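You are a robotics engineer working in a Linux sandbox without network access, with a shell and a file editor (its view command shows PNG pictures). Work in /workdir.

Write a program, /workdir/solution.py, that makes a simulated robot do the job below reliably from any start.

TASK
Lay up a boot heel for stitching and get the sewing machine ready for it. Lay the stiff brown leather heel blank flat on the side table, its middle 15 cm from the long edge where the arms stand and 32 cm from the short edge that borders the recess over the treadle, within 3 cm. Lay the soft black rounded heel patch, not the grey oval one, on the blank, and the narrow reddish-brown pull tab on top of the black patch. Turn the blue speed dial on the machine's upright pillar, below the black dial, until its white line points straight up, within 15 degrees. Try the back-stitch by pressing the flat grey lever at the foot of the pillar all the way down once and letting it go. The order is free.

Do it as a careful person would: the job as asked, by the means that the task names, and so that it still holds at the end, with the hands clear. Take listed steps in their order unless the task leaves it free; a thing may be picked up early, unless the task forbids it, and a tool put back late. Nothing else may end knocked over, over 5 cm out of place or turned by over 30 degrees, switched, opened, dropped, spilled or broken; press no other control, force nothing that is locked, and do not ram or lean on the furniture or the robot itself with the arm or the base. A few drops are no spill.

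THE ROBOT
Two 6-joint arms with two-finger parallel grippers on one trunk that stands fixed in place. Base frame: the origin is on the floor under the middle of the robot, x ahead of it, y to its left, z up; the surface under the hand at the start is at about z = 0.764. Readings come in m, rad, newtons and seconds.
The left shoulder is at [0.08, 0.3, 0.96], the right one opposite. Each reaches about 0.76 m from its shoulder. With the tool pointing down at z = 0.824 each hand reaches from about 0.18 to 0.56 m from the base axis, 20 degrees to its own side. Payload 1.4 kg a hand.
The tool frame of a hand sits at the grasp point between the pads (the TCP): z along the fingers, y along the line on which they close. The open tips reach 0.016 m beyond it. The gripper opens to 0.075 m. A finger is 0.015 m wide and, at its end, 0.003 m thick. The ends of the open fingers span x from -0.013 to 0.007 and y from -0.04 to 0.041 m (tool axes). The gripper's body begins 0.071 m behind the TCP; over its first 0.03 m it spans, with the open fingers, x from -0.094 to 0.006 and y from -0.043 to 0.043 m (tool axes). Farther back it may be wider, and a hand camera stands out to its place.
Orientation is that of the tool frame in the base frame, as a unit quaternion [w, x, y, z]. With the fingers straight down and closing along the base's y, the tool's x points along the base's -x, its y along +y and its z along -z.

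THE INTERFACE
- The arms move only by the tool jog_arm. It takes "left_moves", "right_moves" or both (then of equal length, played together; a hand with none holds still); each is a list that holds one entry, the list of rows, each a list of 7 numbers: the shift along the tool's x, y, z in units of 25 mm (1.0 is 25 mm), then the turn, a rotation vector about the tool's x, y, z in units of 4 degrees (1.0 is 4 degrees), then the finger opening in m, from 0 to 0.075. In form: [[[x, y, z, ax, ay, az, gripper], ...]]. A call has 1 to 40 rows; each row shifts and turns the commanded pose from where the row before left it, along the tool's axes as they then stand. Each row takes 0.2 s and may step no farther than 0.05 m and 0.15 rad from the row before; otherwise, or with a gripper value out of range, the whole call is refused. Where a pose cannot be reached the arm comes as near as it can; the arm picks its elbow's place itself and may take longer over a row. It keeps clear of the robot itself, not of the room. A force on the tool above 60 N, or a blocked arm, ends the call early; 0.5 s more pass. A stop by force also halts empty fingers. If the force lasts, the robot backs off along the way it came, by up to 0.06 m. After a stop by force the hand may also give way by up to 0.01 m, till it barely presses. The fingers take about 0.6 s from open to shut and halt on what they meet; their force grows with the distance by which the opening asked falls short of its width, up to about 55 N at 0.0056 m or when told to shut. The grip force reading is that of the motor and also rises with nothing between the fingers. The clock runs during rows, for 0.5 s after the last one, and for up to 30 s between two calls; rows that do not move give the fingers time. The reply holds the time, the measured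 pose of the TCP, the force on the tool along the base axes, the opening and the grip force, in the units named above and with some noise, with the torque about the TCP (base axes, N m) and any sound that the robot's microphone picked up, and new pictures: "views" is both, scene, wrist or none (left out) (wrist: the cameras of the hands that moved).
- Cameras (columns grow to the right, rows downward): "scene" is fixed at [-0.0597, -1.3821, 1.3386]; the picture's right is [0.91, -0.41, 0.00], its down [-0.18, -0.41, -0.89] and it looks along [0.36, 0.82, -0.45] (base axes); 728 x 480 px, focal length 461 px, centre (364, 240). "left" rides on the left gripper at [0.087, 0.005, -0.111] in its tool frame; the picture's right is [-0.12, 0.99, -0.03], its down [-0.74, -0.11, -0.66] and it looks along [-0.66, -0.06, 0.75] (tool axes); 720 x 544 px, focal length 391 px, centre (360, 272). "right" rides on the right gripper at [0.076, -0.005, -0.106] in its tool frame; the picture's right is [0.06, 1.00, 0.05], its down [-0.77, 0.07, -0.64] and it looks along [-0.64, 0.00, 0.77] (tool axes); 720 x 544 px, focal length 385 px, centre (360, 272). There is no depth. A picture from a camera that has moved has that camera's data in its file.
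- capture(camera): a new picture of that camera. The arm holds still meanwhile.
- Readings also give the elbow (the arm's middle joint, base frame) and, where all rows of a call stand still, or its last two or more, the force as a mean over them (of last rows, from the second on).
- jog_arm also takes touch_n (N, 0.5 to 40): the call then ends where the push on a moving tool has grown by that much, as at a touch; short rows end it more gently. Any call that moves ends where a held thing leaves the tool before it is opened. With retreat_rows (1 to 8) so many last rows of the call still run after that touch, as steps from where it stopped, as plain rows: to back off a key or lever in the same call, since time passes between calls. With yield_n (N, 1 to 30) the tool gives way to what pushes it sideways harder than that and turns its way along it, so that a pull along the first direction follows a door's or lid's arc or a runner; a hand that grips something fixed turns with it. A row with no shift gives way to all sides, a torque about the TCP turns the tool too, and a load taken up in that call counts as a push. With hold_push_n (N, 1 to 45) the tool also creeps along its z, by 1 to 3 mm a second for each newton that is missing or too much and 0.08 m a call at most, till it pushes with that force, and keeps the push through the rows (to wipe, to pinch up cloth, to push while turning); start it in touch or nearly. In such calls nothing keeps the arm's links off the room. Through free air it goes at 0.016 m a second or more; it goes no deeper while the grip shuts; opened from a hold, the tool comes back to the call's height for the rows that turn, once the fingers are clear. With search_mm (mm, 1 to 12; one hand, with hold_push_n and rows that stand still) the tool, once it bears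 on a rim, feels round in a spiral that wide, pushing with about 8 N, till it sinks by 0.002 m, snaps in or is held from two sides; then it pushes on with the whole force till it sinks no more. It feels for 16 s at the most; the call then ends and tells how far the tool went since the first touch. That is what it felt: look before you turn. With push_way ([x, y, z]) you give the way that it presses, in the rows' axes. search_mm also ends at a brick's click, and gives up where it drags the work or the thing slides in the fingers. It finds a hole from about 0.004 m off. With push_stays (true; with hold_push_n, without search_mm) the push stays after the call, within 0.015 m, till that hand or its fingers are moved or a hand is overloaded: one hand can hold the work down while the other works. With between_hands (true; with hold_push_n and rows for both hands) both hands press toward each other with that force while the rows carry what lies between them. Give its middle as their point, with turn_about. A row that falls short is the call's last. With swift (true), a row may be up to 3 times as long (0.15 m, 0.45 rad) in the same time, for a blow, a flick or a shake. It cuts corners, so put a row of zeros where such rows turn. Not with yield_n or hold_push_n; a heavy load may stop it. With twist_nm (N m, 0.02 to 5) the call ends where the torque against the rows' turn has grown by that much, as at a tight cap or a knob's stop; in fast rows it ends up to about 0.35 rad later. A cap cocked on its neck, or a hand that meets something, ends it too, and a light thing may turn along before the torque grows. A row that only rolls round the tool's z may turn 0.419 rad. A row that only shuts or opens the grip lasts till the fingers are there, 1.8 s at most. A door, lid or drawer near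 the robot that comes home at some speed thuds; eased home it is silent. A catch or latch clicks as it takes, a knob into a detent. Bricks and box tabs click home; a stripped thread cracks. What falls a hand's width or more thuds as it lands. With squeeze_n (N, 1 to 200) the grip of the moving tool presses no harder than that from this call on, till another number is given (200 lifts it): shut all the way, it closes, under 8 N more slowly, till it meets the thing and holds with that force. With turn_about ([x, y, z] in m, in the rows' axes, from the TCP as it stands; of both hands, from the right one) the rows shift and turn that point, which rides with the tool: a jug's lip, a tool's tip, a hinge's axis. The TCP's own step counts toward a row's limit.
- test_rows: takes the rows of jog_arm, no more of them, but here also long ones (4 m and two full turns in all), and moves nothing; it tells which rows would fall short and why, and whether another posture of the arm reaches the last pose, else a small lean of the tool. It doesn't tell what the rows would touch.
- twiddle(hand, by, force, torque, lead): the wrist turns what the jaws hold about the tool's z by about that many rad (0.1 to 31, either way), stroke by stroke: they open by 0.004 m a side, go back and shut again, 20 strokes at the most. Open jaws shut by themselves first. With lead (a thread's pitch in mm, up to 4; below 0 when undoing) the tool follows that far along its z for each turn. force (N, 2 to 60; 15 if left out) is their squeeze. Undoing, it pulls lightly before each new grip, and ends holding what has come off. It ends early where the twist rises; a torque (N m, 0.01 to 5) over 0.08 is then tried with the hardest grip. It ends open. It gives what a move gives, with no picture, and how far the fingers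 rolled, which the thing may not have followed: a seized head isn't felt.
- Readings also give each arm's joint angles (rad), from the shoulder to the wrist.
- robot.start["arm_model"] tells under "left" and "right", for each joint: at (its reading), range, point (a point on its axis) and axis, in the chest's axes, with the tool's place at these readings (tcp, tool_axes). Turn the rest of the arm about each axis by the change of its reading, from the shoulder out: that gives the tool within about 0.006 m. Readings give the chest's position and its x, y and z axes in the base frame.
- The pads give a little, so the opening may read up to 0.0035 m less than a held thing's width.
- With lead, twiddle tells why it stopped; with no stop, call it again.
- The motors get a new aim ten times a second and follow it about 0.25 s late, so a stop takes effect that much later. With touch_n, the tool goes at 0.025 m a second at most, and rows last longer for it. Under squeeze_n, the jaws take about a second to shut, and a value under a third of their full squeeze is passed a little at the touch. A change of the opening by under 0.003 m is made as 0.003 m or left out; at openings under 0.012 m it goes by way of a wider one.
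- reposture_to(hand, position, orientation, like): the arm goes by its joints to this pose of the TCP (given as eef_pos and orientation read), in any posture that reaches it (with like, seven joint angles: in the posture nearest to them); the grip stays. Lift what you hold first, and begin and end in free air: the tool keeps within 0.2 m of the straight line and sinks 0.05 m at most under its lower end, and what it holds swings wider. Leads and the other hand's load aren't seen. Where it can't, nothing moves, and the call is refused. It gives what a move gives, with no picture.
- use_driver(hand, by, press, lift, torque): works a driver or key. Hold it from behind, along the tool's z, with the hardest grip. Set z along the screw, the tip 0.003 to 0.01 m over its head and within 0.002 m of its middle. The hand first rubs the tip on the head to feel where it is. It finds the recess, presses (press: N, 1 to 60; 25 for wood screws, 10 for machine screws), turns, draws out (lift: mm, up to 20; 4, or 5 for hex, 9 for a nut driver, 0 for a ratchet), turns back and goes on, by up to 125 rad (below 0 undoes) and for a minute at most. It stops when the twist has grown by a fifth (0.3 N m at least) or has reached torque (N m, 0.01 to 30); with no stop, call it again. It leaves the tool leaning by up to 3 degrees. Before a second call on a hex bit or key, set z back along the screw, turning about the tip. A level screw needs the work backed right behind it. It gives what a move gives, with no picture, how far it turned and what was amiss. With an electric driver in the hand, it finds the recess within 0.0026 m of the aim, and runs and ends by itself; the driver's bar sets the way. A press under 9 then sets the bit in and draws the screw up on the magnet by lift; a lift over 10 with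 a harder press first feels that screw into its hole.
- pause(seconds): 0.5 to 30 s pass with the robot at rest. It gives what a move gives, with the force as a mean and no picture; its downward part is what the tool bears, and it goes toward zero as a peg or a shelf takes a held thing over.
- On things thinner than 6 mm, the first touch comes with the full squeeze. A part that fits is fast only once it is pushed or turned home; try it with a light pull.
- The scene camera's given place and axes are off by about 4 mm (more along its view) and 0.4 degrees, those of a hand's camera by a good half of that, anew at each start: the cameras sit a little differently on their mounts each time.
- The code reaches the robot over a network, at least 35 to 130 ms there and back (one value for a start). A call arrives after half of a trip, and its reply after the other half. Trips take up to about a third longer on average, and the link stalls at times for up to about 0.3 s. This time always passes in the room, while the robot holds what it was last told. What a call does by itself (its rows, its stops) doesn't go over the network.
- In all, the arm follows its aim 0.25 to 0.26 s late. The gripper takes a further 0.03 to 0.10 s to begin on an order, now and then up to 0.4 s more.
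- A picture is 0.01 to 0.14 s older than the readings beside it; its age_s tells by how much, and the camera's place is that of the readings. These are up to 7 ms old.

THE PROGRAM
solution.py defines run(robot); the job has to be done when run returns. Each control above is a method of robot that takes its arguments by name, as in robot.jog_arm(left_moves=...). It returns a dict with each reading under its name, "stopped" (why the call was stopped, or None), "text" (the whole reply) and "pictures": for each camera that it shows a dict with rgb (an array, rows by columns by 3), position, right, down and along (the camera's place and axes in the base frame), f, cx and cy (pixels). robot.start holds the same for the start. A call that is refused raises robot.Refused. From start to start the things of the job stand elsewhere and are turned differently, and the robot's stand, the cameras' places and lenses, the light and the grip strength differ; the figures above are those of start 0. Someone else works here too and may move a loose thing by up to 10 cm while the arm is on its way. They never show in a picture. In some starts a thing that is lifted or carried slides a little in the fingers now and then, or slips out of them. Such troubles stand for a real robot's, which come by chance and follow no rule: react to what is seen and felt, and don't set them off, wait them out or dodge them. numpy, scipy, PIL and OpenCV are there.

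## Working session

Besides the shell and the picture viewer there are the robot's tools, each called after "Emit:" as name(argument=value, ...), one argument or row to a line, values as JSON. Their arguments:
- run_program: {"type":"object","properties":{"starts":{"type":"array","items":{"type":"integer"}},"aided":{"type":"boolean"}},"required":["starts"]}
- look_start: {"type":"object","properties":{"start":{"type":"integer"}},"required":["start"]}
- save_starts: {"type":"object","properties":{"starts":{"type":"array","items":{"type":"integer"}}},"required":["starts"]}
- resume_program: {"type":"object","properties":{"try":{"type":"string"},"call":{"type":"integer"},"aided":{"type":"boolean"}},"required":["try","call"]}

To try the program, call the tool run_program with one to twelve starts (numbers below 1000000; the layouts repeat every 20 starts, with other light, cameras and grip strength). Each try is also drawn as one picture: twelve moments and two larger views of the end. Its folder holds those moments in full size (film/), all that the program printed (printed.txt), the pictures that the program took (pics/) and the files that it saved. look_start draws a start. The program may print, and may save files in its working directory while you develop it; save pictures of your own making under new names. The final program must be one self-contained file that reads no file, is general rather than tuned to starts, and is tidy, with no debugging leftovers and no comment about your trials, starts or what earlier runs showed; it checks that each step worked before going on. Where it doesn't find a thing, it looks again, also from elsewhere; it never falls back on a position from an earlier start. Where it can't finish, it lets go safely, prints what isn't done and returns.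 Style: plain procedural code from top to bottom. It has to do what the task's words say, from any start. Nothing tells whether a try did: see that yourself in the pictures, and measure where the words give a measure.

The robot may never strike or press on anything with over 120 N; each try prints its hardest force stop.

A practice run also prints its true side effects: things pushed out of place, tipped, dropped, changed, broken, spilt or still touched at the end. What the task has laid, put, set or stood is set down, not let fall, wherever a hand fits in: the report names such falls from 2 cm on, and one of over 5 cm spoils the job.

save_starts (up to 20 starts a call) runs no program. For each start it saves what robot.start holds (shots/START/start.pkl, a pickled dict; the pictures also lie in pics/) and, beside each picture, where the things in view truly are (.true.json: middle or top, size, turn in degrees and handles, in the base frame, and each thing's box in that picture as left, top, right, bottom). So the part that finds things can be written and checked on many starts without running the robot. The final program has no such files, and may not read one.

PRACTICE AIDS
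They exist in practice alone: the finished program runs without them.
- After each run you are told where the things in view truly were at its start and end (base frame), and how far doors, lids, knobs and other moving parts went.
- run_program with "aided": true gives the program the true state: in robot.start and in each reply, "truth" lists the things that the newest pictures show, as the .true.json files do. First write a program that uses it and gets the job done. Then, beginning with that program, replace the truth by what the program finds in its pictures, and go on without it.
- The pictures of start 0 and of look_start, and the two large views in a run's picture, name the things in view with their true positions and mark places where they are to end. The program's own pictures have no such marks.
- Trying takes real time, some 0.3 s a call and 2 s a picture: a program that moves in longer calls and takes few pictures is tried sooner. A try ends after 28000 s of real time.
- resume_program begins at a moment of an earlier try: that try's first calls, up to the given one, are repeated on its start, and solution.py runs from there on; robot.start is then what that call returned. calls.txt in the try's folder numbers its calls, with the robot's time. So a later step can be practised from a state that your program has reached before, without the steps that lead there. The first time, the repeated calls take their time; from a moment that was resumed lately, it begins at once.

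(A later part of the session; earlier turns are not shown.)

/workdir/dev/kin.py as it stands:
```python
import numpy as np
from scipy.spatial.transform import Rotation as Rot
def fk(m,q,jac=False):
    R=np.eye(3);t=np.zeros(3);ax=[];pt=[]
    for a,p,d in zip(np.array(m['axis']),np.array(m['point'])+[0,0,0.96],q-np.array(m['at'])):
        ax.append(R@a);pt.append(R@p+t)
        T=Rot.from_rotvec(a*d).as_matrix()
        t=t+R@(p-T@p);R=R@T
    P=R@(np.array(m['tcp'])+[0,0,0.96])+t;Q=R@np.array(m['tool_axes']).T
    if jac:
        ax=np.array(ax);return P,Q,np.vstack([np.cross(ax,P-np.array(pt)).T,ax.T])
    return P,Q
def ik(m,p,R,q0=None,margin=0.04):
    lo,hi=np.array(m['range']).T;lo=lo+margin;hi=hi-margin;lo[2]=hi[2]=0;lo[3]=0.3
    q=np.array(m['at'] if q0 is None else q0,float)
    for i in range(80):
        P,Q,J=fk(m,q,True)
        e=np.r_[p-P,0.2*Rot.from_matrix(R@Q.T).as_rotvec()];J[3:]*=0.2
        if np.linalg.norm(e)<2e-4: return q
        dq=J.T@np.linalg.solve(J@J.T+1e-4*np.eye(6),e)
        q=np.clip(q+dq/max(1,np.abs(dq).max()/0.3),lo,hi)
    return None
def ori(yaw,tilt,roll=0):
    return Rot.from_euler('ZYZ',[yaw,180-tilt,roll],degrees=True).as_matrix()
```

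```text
truly, at the end (base frame, m): speed dial middle [0.587, 0.142, 0.938], turned to 55.0 degrees (shut -60.0, open 60.0); reverse lever middle [0.558, 0.201, 0.84], turned to -0.0 degrees (shut 0.0, open 14.0); flat heel counter blank middle [0.262, 0.038, 0.765], turned -5.0 degrees; front of the side table top [0.218, -0.543, 0.763], turned -95.0 degrees; black heel patch middle [0.47, -0.023, 0.764], its own corners [[0.429, 0.01, 0.764], [0.424, -0.049, 0.764], [0.511, -0.049, 0.764], [0.515, -0.005, 0.764]], 100% lying open; brown pull tab middle [0.461, -0.233, 0.764], its own corners [[0.4, -0.214, 0.764], [0.398, -0.241, 0.764], [0.522, -0.252, 0.764], [0.524, -0.225, 0.764]], 100% lying open; stitch length dial middle [0.589, 0.172, 1.023], turned to 0.0 degrees (shut -60.0, open 60.0); grey toe patch middle [0.203, -0.421, 0.764], its own corners [[0.161, -0.388, 0.764], [0.161, -0.454, 0.764], [0.246, -0.444, 0.764], [0.246, -0.399, 0.764]], 100% lying open; hook cover middle [0.662, 0.489, 0.928], turned to -0.0 degrees (shut 0.0, open 120.0); boot buckle middle [0.583, -0.426, 0.825], turned -59.0 degrees; black bobbin middle [0.607, 0.016, 0.772], turned -100.0 degrees; lid of the mint box middle [0.788, 0.13, 0.848], turned to -0.0 degrees (shut 0.0, open 110.0); mint spares box middle [0.788, 0.13, 0.804], turned -105.0 degrees; empty bobbin middle [0.648, 0.009, 0.772], turned -100.0 degrees; grey bobbin middle [0.6, -0.021, 0.772], turned -100.0 degrees; spare boot upper middle [0.643, -0.467, 0.791], its own corners [[0.394, -0.397, 0.768], [0.381, -0.645, 0.764], [0.891, -0.546, 0.764], [0.783, -0.332, 0.764]], 93% lying open
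truly, parts that move: speed dial turns from -60 (shut) to 60 (open) degrees: 55 at the start, 55 to 55 on the way, 55 at the end; reverse lever turns from 0 (shut) to 14 (open) degrees: -0 at the start, -0 to -0 on the way, -0 at the end; stitch length dial turns from -60 (shut) to 60 (open) degrees: 0 at the start, 0 to 0 on the way, 0 at the end; hook cover turns from 0 (shut) to 120 (open) degrees: -0 at the start, -0 to -0 on the way, -0 at the end; knee lifter turns from 0 (shut) to 14 (open) degrees: -0 at the start, -0 to -0 on the way, -0 at the end; roller foot turns from 0 (shut) to 360 (open) degrees: -0 at the start, -0 to -0 on the way, -0 at the end; presser bar slides from 0 (shut) to 12 (open) mm: -0 at the start, -0 to -0 on the way, -0 at the end; winder spindle turns from 0 (shut) to 360 (open) degrees: 0 at the start, 0 to 0 on the way, 0 at the end

start 119: the program ran to its end; ended at 85 s after 57 calls; force stops 0; side effects: reverse lever was not taken as far as it goes; picture: runs/009_start119/film.png
truly, at the start (base frame, m): speed dial middle [0.663, 0.073, 0.935], turned to 55.0 degrees (shut -60.0, open 60.0); reverse lever middle [0.631, 0.131, 0.837], turned to -0.0 degrees (shut 0.0, open 14.0); flat heel counter blank middle [0.357, -0.042, 0.762], turned -2.0 degrees; front of the side table top [0.328, -0.629, 0.76], turned -92.0 degrees; black heel patch middle [0.554, -0.098, 0.761], its own corners [[0.512, -0.066, 0.761], [0.51, -0.126, 0.761], [0.597, -0.121, 0.761], [0.598, -0.078, 0.761]], 100% lying open; brown pull tab middle [0.556, -0.308, 0.761], its own corners [[0.494, -0.292, 0.761], [0.493, -0.319, 0.761], [0.618, -0.324, 0.761], [0.619, -0.297, 0.761]], 100% lying open; grey toe patch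 middle [0.308, -0.508, 0.761], its own corners [[0.264, -0.477, 0.761], [0.267, -0.544, 0.761], [0.352, -0.529, 0.761], [0.35, -0.484, 0.761]], 100% lying open; winder spindle middle [0.699, -0.248, 0.822], turned to 0.0 degrees (shut 0.0, open 360.0); green winder key middle [0.689, -0.188, 0.819], slid to -0.0 (shut 0.0, open 0.002); boot buckle middle [0.688, -0.494, 0.822], turned -56.0 degrees; stitch length dial middle [0.663, 0.103, 1.02], turned to 0.0 degrees (shut -60.0, open 60.0); red bobbin middle [0.692, -0.123, 0.769], turned -92.0 degrees; grey bobbin middle [0.694, -0.085, 0.769], turned -92.0 degrees; white bobbin middle [0.734, -0.125, 0.769], turned -92.0 degrees; boot upper at the machine middle [0.692, 0.569, 0.778], its own corners [[0.463, 0.632, 0.706], [0.449, 0.381, 0.719], [0.941, 0.497, 0.765], [0.826, 0.708, 0.761]], 93% lying open; red bobbin dish middle [0.715, -0.086, 0.767], turned -92.0 degrees
truly, at the end (base frame, m): speed dial middle [0.663, 0.073, 0.935], turned to 55.0 degrees (shut -60.0, open 60.0); reverse lever middle [0.631, 0.131, 0.837], turned to -0.0 degrees (shut 0.0, open 14.0); flat heel counter blank middle [0.357, -0.042, 0.762], turned -2.0 degrees; front of the side table top [0.328, -0.629, 0.76], turned -92.0 degrees; black heel patch middle [0.554, -0.098, 0.761], its own corners [[0.512, -0.066, 0.761], [0.51, -0.126, 0.761], [0.597, -0.121, 0.761], [0.598, -0.078, 0.761]], 100% lying open; brown pull tab middle [0.556, -0.308, 0.761], its own corners [[0.494, -0.292, 0.761], [0.493, -0.319, 0.761], [0.618, -0.324, 0.761], [0.619, -0.297, 0.761]], 100% lying open; stitch length dial middle [0.663, 0.103, 1.02], turned to 0.0 degrees (shut -60.0, open 60.0); grey toe patch middle [0.308, -0.508, 0.761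], its own corners [[0.264, -0.477, 0.761], [0.267, -0.544, 0.761], [0.352, -0.529, 0.761], [0.35, -0.484, 0.761]], 100% lying open; power switch middle [0.646, 0.061, 1.123], turned to 12.0 degrees (shut -12.0, open 12.0); black bobbin middle [0.695, -0.047, 0.769], turned -92.0 degrees; lid of the mint box middle [0.878, 0.077, 0.845], turned to -0.0 degrees (shut 0.0, open 110.0); empty bobbin middle [0.737, -0.049, 0.769], turned -92.0 degrees; mint spares box middle [0.878, 0.077, 0.801], turned -118.0 degrees; handwheel middle [0.718, -0.003, 1.135], turned to 0.0 degrees (shut 0.0, open 360.0); notebook cover middle [0.901, 0.24, 0.765], turned to -0.0 degrees (shut 0.0, open 178.0); pink tally notebook middle [0.901, 0.24, 0.763], turned -96.0 degrees
truly, parts that move: speed dial turns from -60 (shut) to 60 (open) degrees: 55 at the start, 55 to 55 on the way, 55 at the end; reverse lever turns from 0 (shut) to 14 (open) degrees: -0 at the start, -0 to -0 on the way, -0 at the end; winder spindle turns from 0 (shut) to 360 (open) degrees: 0 at the start, 0 to 0 on the way, 0 at the end; green winder key slides from 0 (shut) to 2 (open) mm: -0 at the start, -0 to -0 on the way, -0 at the end; stitch length dial turns from -60 (shut) to 60 (open) degrees: 0 at the start, 0 to 0 on the way, 0 at the end; power switch turns from -12 (shut) to 12 (open) degrees: 12 at the start, 12 to 12 on the way, 12 at the end; handwheel turns from 0 (shut) to 360 (open) degrees: 0 at the start, 0 to 0 on the way, 0 at the end; hook cover turns from 0 (shut) to 120 (open) degrees: -0 at the start, -0 to -0 on the way, -0 at the end

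start 108: the program ran to its end; ended at 89 s after 58 calls; force stops 0; side effects: reverse lever was not taken as far as it goes; picture: runs/009_start108/film.png
truly, at the start (base frame, m): speed dial middle [0.628, 0.073, 0.929], turned to 55.0 degrees (shut -60.0, open 60.0); reverse lever middle [0.599, 0.132, 0.831], turned to -0.0 degrees (shut 0.0, open 14.0); flat heel counter blank middle [0.309, 0.034, 0.756], turned -5.0 degrees; front of the side table top [0.261, -0.613, 0.754], turned -95.0 degrees; black heel patch middle [0.512, -0.093, 0.755], its own corners [[0.471, -0.059, 0.755], [0.466, -0.119, 0.755], [0.553, -0.118, 0.755], [0.557, -0.075, 0.755]], 100% lying open; brown pull tab middle [0.504, -0.303, 0.755], its own corners [[0.443, -0.284, 0.755], [0.44, -0.311, 0.755], [0.565, -0.322, 0.755], [0.567, -0.295, 0.755]], 100% lying open; winder spindle middle [0.649, -0.25, 0.816], turned to 0.0 degrees (shut 0.0, open 360.0); green winder key middle [0.642, -0.189, 0.813], slid to -0.0 (shut 0.0, open 0.002); grey toe patch middle [0.247, -0.492, 0.755], its own corners [[0.204, -0.458, 0.755], [0.204, -0.525, 0.755], [0.289, -0.514, 0.755], [0.289, -0.469, 0.755]], 100% lying open; boot buckle middle [0.627, -0.495, 0.816], turned -59.0 degrees; red bobbin middle [0.64, -0.127, 0.763], turned -76.0 degrees; hook cover middle [0.702, 0.42, 0.919], turned to -0.0 degrees (shut 0.0, open 120.0); stitch length dial middle [0.63, 0.103, 1.014], turned to 0.0 degrees (shut -60.0, open 60.0); grey bobbin middle [0.631, -0.09, 0.763], turned -76.0 degrees; blue pre-tension knob middle [0.632, 0.357, 1.122], turned to 0.0 degrees (shut -90.0, open 90.0); roller foot middle [0.696, 0.474, 0.95], turned to -0.0 degrees (shut 0.0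, open 360.0)
truly, at the end (base frame, m): speed dial middle [0.628, 0.073, 0.929], turned to 55.0 degrees (shut -60.0, open 60.0); reverse lever middle [0.599, 0.132, 0.831], turned to -0.0 degrees (shut 0.0, open 14.0); flat heel counter blank middle [0.244, -0.014, 0.756], turned -5.0 degrees; front of the side table top [0.261, -0.613, 0.754], turned -95.0 degrees; black heel patch middle [0.512, -0.093, 0.755], its own corners [[0.471, -0.059, 0.755], [0.466, -0.119, 0.755], [0.553, -0.118, 0.755], [0.557, -0.075, 0.755]], 100% lying open; brown pull tab middle [0.504, -0.303, 0.755], its own corners [[0.443, -0.284, 0.755], [0.44, -0.311, 0.755], [0.565, -0.322, 0.755], [0.567, -0.295, 0.755]], 100% lying open; stitch length dial middle [0.63, 0.103, 1.014], turned to 0.0 degrees (shut -60.0, open 60.0); grey toe patch middle [0.247, -0.492, 0.755], its own corners [[0.204, -0.458, 0.755], [0.204, -0.525, 0.755], [0.289, -0.514, 0.755], [0.289, -0.469, 0.755]], 100% lying open; hook cover middle [0.702, 0.42, 0.919], turned to -0.0 degrees (shut 0.0, open 120.0); thread tension nut middle [0.638, 0.403, 1.051], turned to 0.0 degrees (shut -90.0, open 90.0); power switch middle [0.61, 0.061, 1.117], turned to 12.0 degrees (shut -12.0, open 12.0); blue pre-tension knob middle [0.632, 0.357, 1.122], turned to 0.0 degrees (shut -90.0, open 90.0); black bobbin middle [0.621, -0.054, 0.763], turned -76.0 degrees; empty bobbin middle [0.662, -0.043, 0.763], turned -76.0 degrees; roller foot middle [0.696, 0.474, 0.95], turned to -0.0 degrees (shut 0.0, open 360.0); notebook cover middle [0.867, 0.231, 0.759], turned to -0.0 degrees (shut 0.0, open 178.0)
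truly, parts that move: speed dial turns from -60 (shut) to 60 (open) degrees: 55 at the start, 55 to 55 on the way, 55 at the end; reverse lever turns from 0 (shut) to 14 (open) degrees: -0 at the start, -0 to -0 on the way, -0 at the end; winder spindle turns from 0 (shut) to 360 (open) degrees: 0 at the start, 0 to 0 on the way, 0 at the end; green winder key slides from 0 (shut) to 2 (open) mm: -0 at the start, -0 to -0 on the way, -0 at the end; hook cover turns from 0 (shut) to 120 (open) degrees: -0 at the start, -0 to -0 on the way, -0 at the end; stitch length dial turns from -60 (shut) to 60 (open) degrees: 0 at the start, 0 to 0 on the way, 0 at the end; blue pre-tension knob turns from -90 (shut) to 90 (open) degrees: 0 at the start, 0 to 0 on the way, 0 at the end; roller foot turns from 0 (shut) to 360 (open) degrees: -0 at the start, -0 to -0 on the way, -0 at the end
```

```bash
cd /workdir && ls && ls src dev runs && cat src/00_head.py src/05_dbg.py src/10_arm.py
```

```text
dev
pics
runs
shots
solution.py
src
start0
dev:
cal.py
e1.py
e2.py
e3.py
e4.py
e5.py
e6.py
kin.py
lg.py
lib0.py
lib1.py
mont.py
o.sh
views.py

runs:
003_start1
004_start1
005_start19
005_start2
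005_start5
006_start2
007_start2
008_start2
009_start101
009_start103
009_start104
009_start108
009_start112
009_start113
009_start115
009_start116
009_start117
009_start119

src:
00_head.py
05_dbg.py
10_arm.py
"""Lay up a boot heel (blank, patch, pull tab), set the speed dial and try the back-stitch lever.

Lengths are in m and angles in rad unless a name says otherwise.
"""
import cv2
import numpy as np
from scipy import ndimage
from scipy.optimize import least_squares
from scipy.spatial.transform import Rotation

import pickle, time
np.set_printoptions(precision=4, suppress=True, linewidth=200)
LOG = []
OUT = []
TRUE = {}
def say(*a):
    OUT.append(' '.join(str(x) for x in a)); open('out.txt', 'a').write(OUT[-1] + '\n')
def note(arm, r, tag=''):
    for t in r.get('truth') or []: TRUE[t['name']] = t
    r2 = dict(r); r2['pictures'] = {c: dict(p, rgb=cv2.imencode('.png', p['rgb'])[1]) for c, p in r.get('pictures', {}).items()}
    LOG.append((tag, arm and arm['name'], r2, arm and arm['offset'].copy()))
    pickle.dump(LOG[-1], open('log.pkl', 'ab'))
    extra = [l for l in r['text'].split('\n') if not l.startswith(('time', 'left_', 'right_', 'chest', 'pictures', 'taken')) and 'joints allow' not in l]
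    if extra or r.get('stopped'): say('   !!', len(LOG) - 1, r.get('stopped'), *extra)
def truth(name):
    return next(t for n, t in TRUE.items() if name in n)
def tell(name):
    try: t = truth(name)
    except StopIteration: return
    say('   true', name, *[f'{k}={t[k]}' for k in ('centre', 'yaw', 'tilt', 'now', 'top_z', 'lies_open') if k in t])
def show(tag, arm, p=None, R=None):
    P, Q = tool(arm); r = arm['reply']; h = arm['name']
    say(f"#{len(LOG) - 1} {tag} p={P}", '' if p is None else f"dp={((P - p) * 1000).round(1)}", '' if R is None else f"dr={np.degrees(rotvec(R.T @ Q)).round(1)}",
        f"F={np.round(r.get(h + '_mean force', r[h + '_force']), 1)} gap={r[h + '_finger_gap']} gf={r[h + '_grip_force']}")
ARM={'left': {'at': [-0.00489, 0.46338, 0.0, 1.62647, 1.04336, 1.56486, -0.00541], 'range': [[-2.58309, 3.01942], [-1.53589, 2.05949], [0.0, 0.0], [0.03491, 3.05433], [-1.53589, 1.53589], [0.03491, 3.10669], [-2.05949, 2.05949]], 'point': [[0.06, 0.3, -0.0409], [0.08, 0.3001, 0.0], [0.08, 0.3001, 0.0], [0.198, 0.3006, 0.2362], [0.4405, 0.3018, 0.1667], [0.4806, 0.302, 0.0931], [0.4414, 0.3016, 0.0574]], 'axis': [[0.0, 0.0, -1.0], [-0.0048, 1.0, 0.0], [0.0, 0.0, 0.0], [-0.0048, 1.0, 0.0], [-0.0048, 1.0, 0.0], [1.0, 0.0048, 0.0085], [-0.0085, 0.006, 0.9999]], 'slides': [False, False, False, False, False, False, False], 'tcp': [0.3985, 0.3009, -0.0739], 'tool_axes': [[-1.0, 0.0005, -0.0085], [0.0006, 1.0, -0.006], [0.0085, -0.006, -0.9999]]}, 'right': {'at': [-0.00367, 0.46722, 0.0, 1.62822, 1.04179, 1.5783, -0.00279], 'range': [[-2.58309, 3.01942], [-1.53589, 2.05949], [0.0, 0.0], [0.03491, 3.05433], [-1.53589, 1.53589], [0.03491, 3.10669], [-2.05949, 2.05949]], 'point': [[0.06, -0.3, -0.0409], [0.08, -0.3, 0.0], [0.08, -0.3, 0.0], [0.1989, -0.3005, 0.2357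], [0.441, -0.3014, 0.1649], [0.4808, -0.3016, 0.0911], [0.4415, -0.3017, 0.0556]], 'axis': [[0.0, 0.0, 1.0], [0.0037, 1.0, 0.0], [0.0, 0.0, 0.0], [0.0037, 1.0, 0.0], [0.0037, 1.0, 0.0], [-1.0, 0.0037, -0.0044], [0.0044, -0.0075, -1.0]], 'slides': [False, False, False, False, False, False, False], 'tcp': [0.3981, -0.3026, -0.0755], 'tool_axes': [[-1.0, 0.001, -0.0044], [0.001, 1.0, -0.0075], [0.0044, -0.0075, -1.0]]}}
JOINTS = [0, 1, 3, 4, 5, 6]                                  # the third of the seven readings is a dummy
STIFFNESS = np.array([80.0, 80.0, 80.0, 10.0, 10.0, 10.0])   # N m / rad
FRICTION_LAG = np.radians([0.22, 0.75, 0.45, 0.3, 0.35, 0.4])
WIDE = 0.075                                                 # full finger opening
UP = np.array([0.0, 0.0, 1.0])


class Trouble(Exception):
    """A step that could not be carried out."""


# ---------------------------------------------------------------- kinematics

def turn(vector):
    return cv2.Rodrigues(np.asarray(vector, float))[0]


def rotvec(matrix):
    return Rotation.from_matrix(matrix).as_rotvec()


def aim(yaw, lean):
    """Tool axes with the fingers down, facing along yaw, the tips swung forward by lean."""
    return turn(UP * yaw) @ turn([0.0, np.pi - lean, 0.0])


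def make_arm(robot, name):
    start = robot.start
    start.setdefault('arm_model', ARM)  #DBG
    model = start["arm_model"][name]
    chest = np.array(start["chest position"])
    low, high = np.array(model["range"])[JOINTS].T
    low[2] = 0.55  # keeps the elbow from stretching straight
    joints = np.array(start[name + "_joint angles"])[JOINTS]
    return {"robot": robot, "name": name, "low": low + 0.05, "high": high - 0.05,
            "at": np.array(model["at"])[JOINTS], "axis": np.array(model["axis"])[JOINTS],
            "point": np.array(model["point"])[JOINTS] + chest, "tcp": np.array(model["tcp"]) + chest,
            "axes": Rotation.from_matrix(np.array(model["tool_axes"]).T).as_matrix(),
            "offset": np.zeros(6), "joints": joints, "command": joints, "opening": WIDE, "reply": start}


def chain(arm, angles):
    """Tool place, tool axes and Jacobian at these joint angles."""
    axes, shift, lines, points = np.eye(3), np.zeros(3), [], []
    for axis, point, angle in zip(arm["axis"], arm["point"], angles - arm["at"]):
        lines.append(axes @ axis)
        points.append(axes @ point + shift)
        step = turn(axis * angle)
        shift = shift + axes @ (point - step @ point)
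        axes = axes @ step
    place = axes @ arm["tcp"] + shift
    return place, axes @ arm["axes"], np.hstack([np.cross(lines, place - points), lines]).T


def tool(arm):
    """Where the tool is, with the joints' zero errors taken out."""
    return chain(arm, arm["joints"] + arm["offset"])[:2]


def solve(arm, place, axes, seed=None):
    """Joint readings that put the tool at a pose, or None if it is out of reach."""
    joints = arm["at"] if seed is None else seed
    weight = np.array([1, 1, 1, 0.2, 0.2, 0.2])
    for _ in range(40):
        now, now_axes, jacobian = chain(arm, joints + arm["offset"])
        error = weight * np.r_[place - now, rotvec(axes @ now_axes.T)]
        if np.linalg.norm(error) < 3e-5:
            return joints
        jacobian = jacobian * weight[:, None]
        step = jacobian.T @ np.linalg.solve(jacobian @ jacobian.T + 3e-5 * np.eye(6), error)
        moved = np.clip(joints + step / max(1.0, abs(step).max() / 0.4), arm["low"], arm["high"])
        if abs(moved - joints).max() < 1e-5:
            break
        joints = moved
    return None


# ---------------------------------------------------------------- moving

def take_reply(arm, reply):
    arm["reply"] = reply
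    arm["joints"] = np.array(reply[arm["name"] + "_joint angles"])[JOINTS]
    note(arm, reply)  #DBG


def send(arm, commands, rest=0, **options):
    """Play joint commands as jog rows. Returns False if the call was cut short."""
    rows, reached = [], []
    for command in commands:
        before = reached[-1] if reached else arm["command"]
        (p0, r0, _), (p1, r1, _) = chain(arm, before), chain(arm, command)
        parts = int(max(np.linalg.norm(p1 - p0) / 0.04, np.linalg.norm(rotvec(r0.T @ r1)) / 0.13)) + 1
        for part in np.linspace(before, command, parts + 1)[1:]:
            p1, r1, _ = chain(arm, part)
            row = np.r_[r0.T @ (p1 - p0) / 0.025, np.degrees(rotvec(r0.T @ r1)) / 4, arm["opening"]]
            rows.append(row.tolist())
            reached.append(part)
            p0, r0 = p1, r1
    reached += [reached[-1] if reached else arm["command"]] * rest
    rows += [[0.0] * 6 + [float(arm["opening"])]] * rest
    for first in range(0, len(rows), 40):
        moves = {arm["name"] + "_moves": [rows[first:first + 40]]}
        reply = arm["robot"].jog_arm(**moves, **options)
        take_reply(arm, reply)
        if reply["stopped"] or "out of reach" in reply["text"]:
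            arm["command"] = arm["joints"]
            return False
        arm["command"] = reached[first:first + 40][-1]
    return True


def follow(arm, path, **options):
    """Run along joint readings, each joint's command leading by its friction lag."""
    commands, before, lead = [], arm["joints"], np.zeros(6)
    for joints in path:
        lead = np.clip(lead + (joints - before) / 0.001, -1, 1)
        commands.append(joints + lead * FRICTION_LAG)
        before = joints
    ok = send(arm, commands, **options); pickle.dump((lead, arm['joints'] - arm['command'], arm['joints'], arm['name']), open('lag.pkl', 'ab')); return ok  #DBG
    return send(arm, commands, **options)


def eased(count):
    """Shares of a way in about `count` even steps, with shorter ones to start and to stop."""
    shares = np.cumsum([0.1, 0.5] + [1.0] * max(count - 1, 0) + [0.5, 0.15])
    return shares / shares[-1]


def straight(arm, place, axes, step):
    """Joint readings along the straight way to a pose, or None where that leaves the reach."""
    now, now_axes = tool(arm)
    swing = rotvec(now_axes.T @ axes)
    count = int(max(np.linalg.norm(place - now) / step, np.linalg.norm(swing) / min(0.12, 12 * step))) + 1
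    path = [arm["joints"]]
    for share in eased(count):
        path.append(solve(arm, now + share * (place - now), now_axes @ turn(share * swing), path[-1]))
        if path[-1] is None:
            return None
    return path[1:]


def move(arm, place, axes, step=0.03, within=None):
    """Go to a pose, straight if that can be done, else by the joints; trim to `within` if given."""
    goal = solve(arm, place, axes)
    if goal is None:
        raise Trouble(f"the {arm['name']} hand cannot reach {np.round(place, 2)}")
    path = straight(arm, place, axes, step)
    if path is None:
        swing = goal - arm["joints"]
        path = arm["joints"] + eased(int(abs(swing).max() / (3 * step)) + 1)[:, None] * swing
    if not follow(arm, path):
        return False
    for _ in range(3 if within else 0):
        now, now_axes = tool(arm)
        show('  trim', arm, place, axes)  #DBG
        if np.linalg.norm(now - place) < within and np.linalg.norm(rotvec(now_axes.T @ axes)) < 8 * within:
            break
        error, lead = goal - arm["joints"], arm["command"] - arm["joints"]
        lead = np.where(error * lead > 0, lead, 0.8 * FRICTION_LAG * np.clip(error / 0.002, -1, 1))
        if not send(arm, [goal + lead]):
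            return False
    return True


def bear(arm, joints, force, **options):
    """Command the pose of these joint readings plus the give that makes the tool push with force."""
    jacobian = chain(arm, joints + arm["offset"])[2]
    return send(arm, [joints + jacobian[:3].T @ force / STIFFNESS], **options)


def fingers(arm, opening, squeeze=200):
    """Set the finger opening and return the gap that results."""
    arm["opening"] = opening
    send(arm, [], rest=3, squeeze_n=squeeze)
    return gap(arm)


def gap(arm):
    return arm["reply"][arm["name"] + "_finger_gap"]
```

```bash
cd /workdir && cat dev/e6.py dev/cal.py dev/lg.py dev/o.sh dev/mont.py
```

```text
VIEWS={'right':[(0.37,-0.23,0.90,-25,25,-20),(0.38,-0.06,0.92,-20,30,10),(0.41,-0.16,1.01,0,10,-5),(0.28,-0.09,0.99,0,0,0),(0.33,-0.12,0.97,90,0,0),(0.40,-0.21,1.0,95,-10,10),(0.44,-0.36,0.96,75,25,0),(0.43,-0.38,0.91,95,10,30)],
'left':[(0.36,0.30,1.03,-105,25,-25),(0.35,0.28,0.97,-90,-5,0),(0.39,-0.06,0.94,-45,30,20),(0.38,-0.06,0.90,5,30,5),(0.41,0.08,0.90,-5,25,25),(0.38,0.17,0.95,0,40,0)]}
def snap(arm,tag):
    r=arm['robot'].capture(camera=arm['name']);r=dict(arm['reply'],pictures=r['pictures'],truth=r['truth']);note(arm,r,tag)
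def run(robot):
    note(None,robot.start,'start')
    A=make_arm(robot,'right');L=make_arm(robot,'left')
    def mv(arm,p,R,**kw):
        try: move(arm,np.array(p),R,**kw);show('',arm,p,R)
        except Trouble as e: say(e)
    def survey(arm):
        for x in VIEWS[arm['name']]:
            mv(arm,x[:3],aim(*np.radians(x[3:5]))@turn([np.radians(x[5]),0,0]));snap(arm,'survey')
    mv(L,[0.33,0.42,0.95],aim(0,0))
    survey(A)
    B=truth('blank');z=B['foot_top_z'][0];yaw=np.radians(B['yaw']);T=turn(UP*yaw)
    def at(p,dz): return np.array([p[0],p[1],z+dz])
    mv(A,[0.38,-0.2,0.92],aim(0,0))
    for name in ('blank','black heel','pull tab'):
        c=np.array(truth(name)['centre']);tell(name)
        R=next(aim(yaw+np.radians(dy),np.radians(l)) for l in ([-25,-20,-15] if c[0]<0.29 else [])+list(range(0,45,5)) for dy in (0,5,10,15) if solve(A,at(c,0.07),aim(yaw+np.radians(dy),np.radians(l))) is not None)
        mv(A,at(c,0.07),R);snap(A,'hover '+name)
        mv(A,at(c,0.04),R,step=0.008);snap(A,'hover '+name);tell(name)
        mv(A,at(c,0.07),R,step=0.008)
    mv(A,[0.33,-0.42,0.95],aim(0,0))
    survey(L)
    d=np.array(truth('speed dial')['centre']);hd=np.array(truth('reverse')['handles'][0])
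    mv(L,d+T@[-0.10,0.0,-0.02],aim(yaw,0.9));snap(L,'dial')
    mv(L,d+T@[-0.07,0.0,0.0],aim(yaw,1.4));snap(L,'dial')
    mv(L,d+T@[-0.055,0.0,0.0],turn(T[:,0]*0.48)@aim(yaw,1.4),step=0.008);snap(L,'dial')
    mv(L,d+T@[-0.055,0.0,0.0],turn(-T[:,0]*0.48)@aim(yaw,1.4),step=0.008);snap(L,'dial')
    mv(L,hd+T@[-0.06,-0.02,0.09],aim(yaw,0.3));snap(L,'lever')
    mv(L,hd+T@[-0.02,0.0,0.06],aim(yaw,0.6));snap(L,'lever')
    for name in ('blank','black heel','pull tab'): tell(name)
import sys,pickle,cv2;sys.path.insert(0,'/workdir/dev')
from kin import *
from scipy.optimize import least_squares
from scipy import ndimage as ni
np.set_printoptions(precision=2,suppress=True,linewidth=200)
def camR(p): 
    return Rot.from_matrix(np.stack([p['right'],p['down'],p['along']],1)).as_matrix()
def rays(p,uv): return np.c_[(uv[:,0]+.5-p['cx'])/p['f'],(uv[:,1]+.5-p['cy'])/p['f'],np.ones(len(uv))]
def plane(C,R,d,z):
    w=d@R.T;return C[:2]+w[:,:2]*((z-C[2])/w[:,2])[:,None]
def blobs(p):
    im=cv2.GaussianBlur(p['rgb'].astype(np.float32),(0,0),1)
    b=im[...,2]
    bg=cv2.resize(cv2.morphologyEx(cv2.resize(b,None,fx=.25,fy=.25,interpolation=cv2.INTER_AREA),cv2.MORPH_CLOSE,np.ones((45,45))),b.shape[::-1])
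    m=(b/bg<0.72).astype(np.uint8)
    out=[]
    for c in cv2.findContours(m,cv2.RETR_EXTERNAL,cv2.CHAIN_APPROX_NONE)[0]:
        a=cv2.contourArea(c)
        x,y,w,h=cv2.boundingRect(c)
        if a<500 or x<2 or y<2 or x+w>718 or y+h>542 or a<0.92*cv2.contourArea(cv2.convexHull(c)): continue
        c=ni.gaussian_filter1d(c[:,0].astype(float),2,axis=0,mode='wrap')
        t=np.roll(c,-2,0)-np.roll(c,2,0);n=np.c_[t[:,1],-t[:,0]];n/=np.linalg.norm(n,axis=1)[:,None]
        if ((c-c.mean(0))*n).sum()<0:n=-n
        s=np.linspace(-4,4,33);P=c[:,None]+n[:,None]*s[:,None]
        v=ni.map_coordinates(b,[P[...,1],P[...,0]],order=1)
        g=np.maximum(np.diff(v,axis=1),0)**2
        off=(g*(s[1:]+s[:-1])/2).sum(1)/g.sum(1)
        out.append(c+n*ni.gaussian_filter1d(off,2,mode='wrap')[:,None])
    return out
TH=np.linspace(0,2*np.pi,36,endpoint=False);U=np.c_[np.cos(TH),np.sin(TH)]
def load(f,h='right'):
    L=pickle.load(open(f,'rb'));T={}
    for tag,r in L:
        for t in r.get('truth') or []: T.setdefault(t['name'],t)
    names=['flat heel counter blank','black heel patch','brown pull tab','grey toe patch']
    z=T[names[0]]['foot_top_z'][0];Z=[z+.003,z+.0015,z+.0015,z+.0015]
    V=[]
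    for tag,r in L:
        if h not in r['pictures']: continue
        p=r['pictures'][h];ob={}
        for c in blobs(p):
            d=rays(p,c);xy=plane(p['position'],camR(p),d,z)
            for i,n in enumerate(names):
                if np.linalg.norm(xy.mean(0)-T[n]['centre'][:2])<0.04 and cv2.contourArea(np.float32(xy))>0.002: ob[i]=d
        V.append(dict(C=p['position'],R=camR(p),ob=ob,q=np.array(r[h+'_joint angles']),F=r[h+'_force'],Tq=r[h+'_wrist_torque']))
    return L[0][1]['arm_model'][h],V,Z,[T[n] for n in names]
def cen(xy):
    m=cv2.moments(np.float32(xy*1000));return np.array([m['m10'],m['m01']])/m['m00']/1000
def resid(V,cams,Z,T,anchor=1):
    H={};Cn={}
    for v,(C,R) in zip(V,cams):
        for i,d in v['ob'].items():
            xy=plane(C,R,d[::2],Z[i]);H.setdefault(i,[]).append((xy@U.T).max(0))
    r=[]
    for i in H:
        h=np.array(H[i]);r.append((h-h.mean(0)).ravel()*1000)
    a=[]
    for i in H:
        h=np.mean(H[i],0);c=np.array([h[0]-h[18],h[9]-h[27]])/2
        if i<3:a.append((c-T[i]['centre'][:2])*1000*anchor)
    return np.concatenate(r),np.concatenate(a)
def cam_of(m,v,dq,dt=np.zeros(6)):
    P,Q=fk(m,v['q']);P2,Q2=fk(m,v['q']+np.insert(dq,2,0))
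    P2=P2+Q2@dt[:3];Q2=Q2@Rot.from_rotvec(dt[3:]).as_matrix()
    return P2+Q2@Q.T@(v['C']-P),Q2@Q.T@v['R']
if __name__=='__main__':
  for s in (2,5,19):
    m,V,Z,T=load(f'runs/005_start{s}/log.pkl');V=[v for v in V if v['ob']]
    for name,n,f in [('none',1,lambda x,v:cam_of(m,v,np.zeros(6))),('tool',6,lambda x,v:cam_of(m,v,np.zeros(6),x*[.2,.2,.2,1,1,1])),('joint',6,lambda x,v:cam_of(m,v,x)),('both',12,lambda x,v:cam_of(m,v,x[:6],x[6:]*[.1,.1,.1,.2,.2,.2]))]:
        def F(x):
            r,a=resid(V,[f(x,v) for v in V],Z,T,3);return np.r_[r,a,x*100]
        o=least_squares(F,np.zeros(n));r,a=resid(V,[f(o.x,v) for v in V],Z,T)
        print(s,name,'rms %.2f'%r.std(),a,np.degrees(o.x))
import pickle,cv2,sys,numpy as np
sys.path.insert(0,'/workdir/dev')
from mont import mont
def load(run):
    f=open(run+'/log.pkl','rb');L=[]
    while True:
        try: L.append(pickle.load(f))
        except EOFError: break
    return L
def pics(L):
    for i,(tag,name,r,off) in enumerate(L):
        for c,p in r['pictures'].items():
            yield i,c,dict(p,rgb=cv2.imdecode(p['rgb'],1)),r,off
if __name__=='__main__':
    run,cols,scale=sys.argv[1],int(sys.argv[2]),float(sys.argv[3]);sel=sys.argv[4:]
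    ims=[]
    for i,c,p,r,off in pics(load(run)):
        ok=not sel or any((int(s.split('-')[0])<=i<=int(s.split('-')[-1])) for s in sel)
        if ok:
            im=p['rgb'][...,::-1].copy();cv2.putText(im,f'{i}',(5,int(16/scale)),0,0.6/scale,(0,0,255),int(1/scale)+1);ims.append(im)
    mont(ims,'/tmp/m.png',cols,scale)
#!/bin/bash
sed -E "s/ T=\[[^]]*\]//; s/ t=[0-9.]+//; s/'corners': .*'top_z'/top/; s/, 'box'.*//; s/'name': //; s/[][',]//g; s/ +/ /g; s/([ =-])0\./\1./g" "$@"
import sys,cv2,numpy as np
def mont(files,out,cols=2,scale=1.0,crop=None):
    ims=[]
    for f in files:
        im=cv2.imread(f) if isinstance(f,str) else f
        if crop: im=im[crop[1]:crop[3],crop[0]:crop[2]]
        im=cv2.resize(im,None,fx=scale,fy=scale,interpolation=cv2.INTER_AREA if scale<1 else cv2.INTER_CUBIC)
        if isinstance(f,str): cv2.putText(im,f[-34:],(3,12),0,0.4,(0,0,255),1)
        ims.append(im)
    h=max(i.shape[0] for i in ims);w=max(i.shape[1] for i in ims)
    rows=(len(ims)+cols-1)//cols
    M=np.zeros((rows*h,cols*w,3),np.uint8)
    for k,i in enumerate(ims): M[k//cols*h:k//cols*h+i.shape[0],k%cols*w:k%cols*w+i.shape[1]]=i
    cv2.imwrite(out,M)
if __name__=='__main__':
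    mont(sys.argv[4:],sys.argv[1],int(sys.argv[2]),float(sys.argv[3]))
```

```bash
cd /workdir && dev/o.sh runs/009_start113/out.txt; echo; grep -h -E "cannot|!!" runs/009_*/out.txt; python3 dev/lg.py runs/009_start113 5 0.45
```

```text
#1 p=.3298 .4211 .9517 dp=-.2 1.1 1.7 dr=-.2 -.1 .1 F=-.2 -.6 -3. gap=.075 gf=.0
#2 p= .3697 -.2305 .9011 dp=-.3 -.5 1.1 dr=-. -.1 .1 F= 3.5 -.4 .6 gap=.075 gf=.1
#4 p= .3788 -.0607 .921 dp=-1.2 -.7 1. dr= .2 . -. F=-5. -7.4 -3.5 gap=.075 gf=.0
#6 p= .4098 -.1605 1.0085 dp=-.2 -.5 -1.5 dr= .3 .1 -.1 F=-4.6 -.9 -1.7 gap=.075 gf=.0
#8 p= .2788 -.0889 .9906 dp=-1.2 1.1 .6 dr=-.3 -. .1 F=3.3 1.4 2. gap=.075 gf=.1
#10 p= .3299 -.1214 .9702 dp=-.1 -1.4 .2 dr=.1 .2 .2 F=2.4 3.8 1. gap=.075 gf=.0
#12 p= .3992 -.2097 .9998 dp=-.8 .3 -.2 dr= . . -.3 F=.4 .1 .1 gap=.075 gf=.1
#14 p= .4409 -.3614 .9595 dp= .9 -1.4 -.5 dr=-.3 -. .1 F=-4.1 1.9 -2.1 gap=.075 gf=.1
#16 p= .4299 -.3801 .9114 dp=-.1 -.1 1.4 dr=-.2 . .1 F= 2.4 -.4 .3 gap=.075 gf=.0
#18 p= .3778 -.1995 .9191 dp=-2.2 .5 -.9 dr=-.1 .4 .2 F=-6.9 -1.8 -2.5 gap=.075 gf=.1
 true blank centre=.225 -.084 .758 yaw=-6.0 tilt=0
#19 p= .2232 -.0869 .8252 dp=-1.8 -2.9 -.8 dr=.1 .4 .2 F=-2. -1.9 .8 gap=.075 gf=.0
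#21 p= .2235 -.0858 .7957 dp=-1.5 -1.8 -.3 dr=.3 .2 .5 F= .1 -.6 2.3 gap=.075 gf=.1
 true blank centre=.224 -.164 .758 yaw=-6.0 tilt=0
#23 p= .2253 -.0835 .8268 dp=.3 .5 .8 dr=-.1 -.2 -.5 F= 2.4 1.2 -2.8 gap=.075 gf=.0
 true black heel centre=.501 -.119 .757 top_z=.757 lies_open=1.0
#24 p= .5012 -.1197 .8256 dp= .2 -.7 -.4 dr=-.1 .1 . F=-9.9 -3.2 .3 gap=.075 gf=.2
#26 p= .4986 -.1192 .7943 dp=-2.4 -.2 -1.7 dr=.3 .3 . F= 1. -.5 .7 gap=.075 gf=.2
 true black heel centre=.501 -.119 .757 top_z=.757 lies_open=1.0
#28 p= .5015 -.1191 .8278 dp= .5 -.1 1.8 dr=-.4 -.2 . F=-6.4 -2.1 -1.3 gap=.075 gf=.1
 true pull tab centre=.49 -.329 .757 top_z=.757 lies_open=1.0
#29 p= .488 -.33 .8245 dp=-2. -1. -1.5 dr= . .3 -.1 F= 2.8 .4 -1.1 gap=.075 gf=.1
#31 p= .4876 -.3275 .7954 dp=-2.4 1.5 -.6 dr=. .3 . F= 3.8 -.5 1.1 gap=.075 gf=.0
 true pull tab centre=.49 -.329 .757 top_z=.757 lies_open=1.0
#33 p= .4895 -.3299 .8259 dp=-.5 -.9 -.1 dr=-.1 .1 -.2 F= 8.7 .2 -2.4 gap=.075 gf=.1
#34 p= .329 -.4208 .9505 dp=-1. -.8 .5 dr=.1 .1 .1 F=3.7 .5 .6 gap=.075 gf=.0
#35 p=.361 .3002 1.0276 dp= 1. .2 -2.4 dr= .1 . -.1 F=-2.7 -.6 -1.9 gap=.075 gf=.1
#37 p=.3497 .28 .969 dp=-.3 -. -1. dr= .4 -.1 -.1 F=-3.4 1.7 -.6 gap=.075 gf=.3
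#39 p= .3903 -.0595 .9379 dp= .3 .5 -2.1 dr=-. . -. F=-8.1 7. -3.1 gap=.075 gf=.0
#41 p= .3801 -.0606 .9004 dp= .1 -.6 .4 dr= .3 -.1 -. F=-3. 5.2 -1.1 gap=.075 gf=.2
#43 p=.4116 .0811 .9007 dp=1.6 1.1 .7 dr=-.1 -.4 -.1 F= 3.4 -2.4 -.3 gap=.075 gf=.0
#45 p=.3809 .1696 .9517 dp= .9 -.4 1.7 dr= .4 -.3 -.2 F= 2.9 -1.1 . gap=.075 gf=.0
#47 p=.5197 .0563 .909 dp=-.8 .9 -2. dr=-.2 .3 .4 F=-3.4 3.8 -.5 gap=.075 gf=.1
#49 p=.5498 .0537 .928 dp=-.6 1.4 -3. dr=.1 .6 .3 F=.1 .1 2.9 gap=.075 gf=.1
#51 p=.5656 .0512 .9301 dp= .3 .5 -.9 dr=. .1 .3 F=-1.6 1.5 1.2 gap=.075 gf=.0
#53 p=.5656 .0523 .9285 dp= .3 1.5 -2.5 dr=-.3 .2 . F= .2 -.8 1. gap=.075 gf=.0
#55 p=.5244 .167 .9276 dp= .2 2.6 -.4 dr=-.3 -.1 -.1 F=-2.4 .3 -1. gap=.075 gf=.1
#57 p=.5664 .182 .8974 dp= .3 1.9 -.6 dr=-.3 .2 . F= 9.1 -3.4 .1 gap=.075 gf=.1
 true blank centre=.224 -.164 .758 yaw=-6.0 tilt=0
 true black heel centre=.501 -.119 .757 top_z=.757 lies_open=1.0
 true pull tab centre=.49 -.329 .757 top_z=.757 lies_open=1.0

the left hand cannot reach [0.56 0.19 0.93]
```

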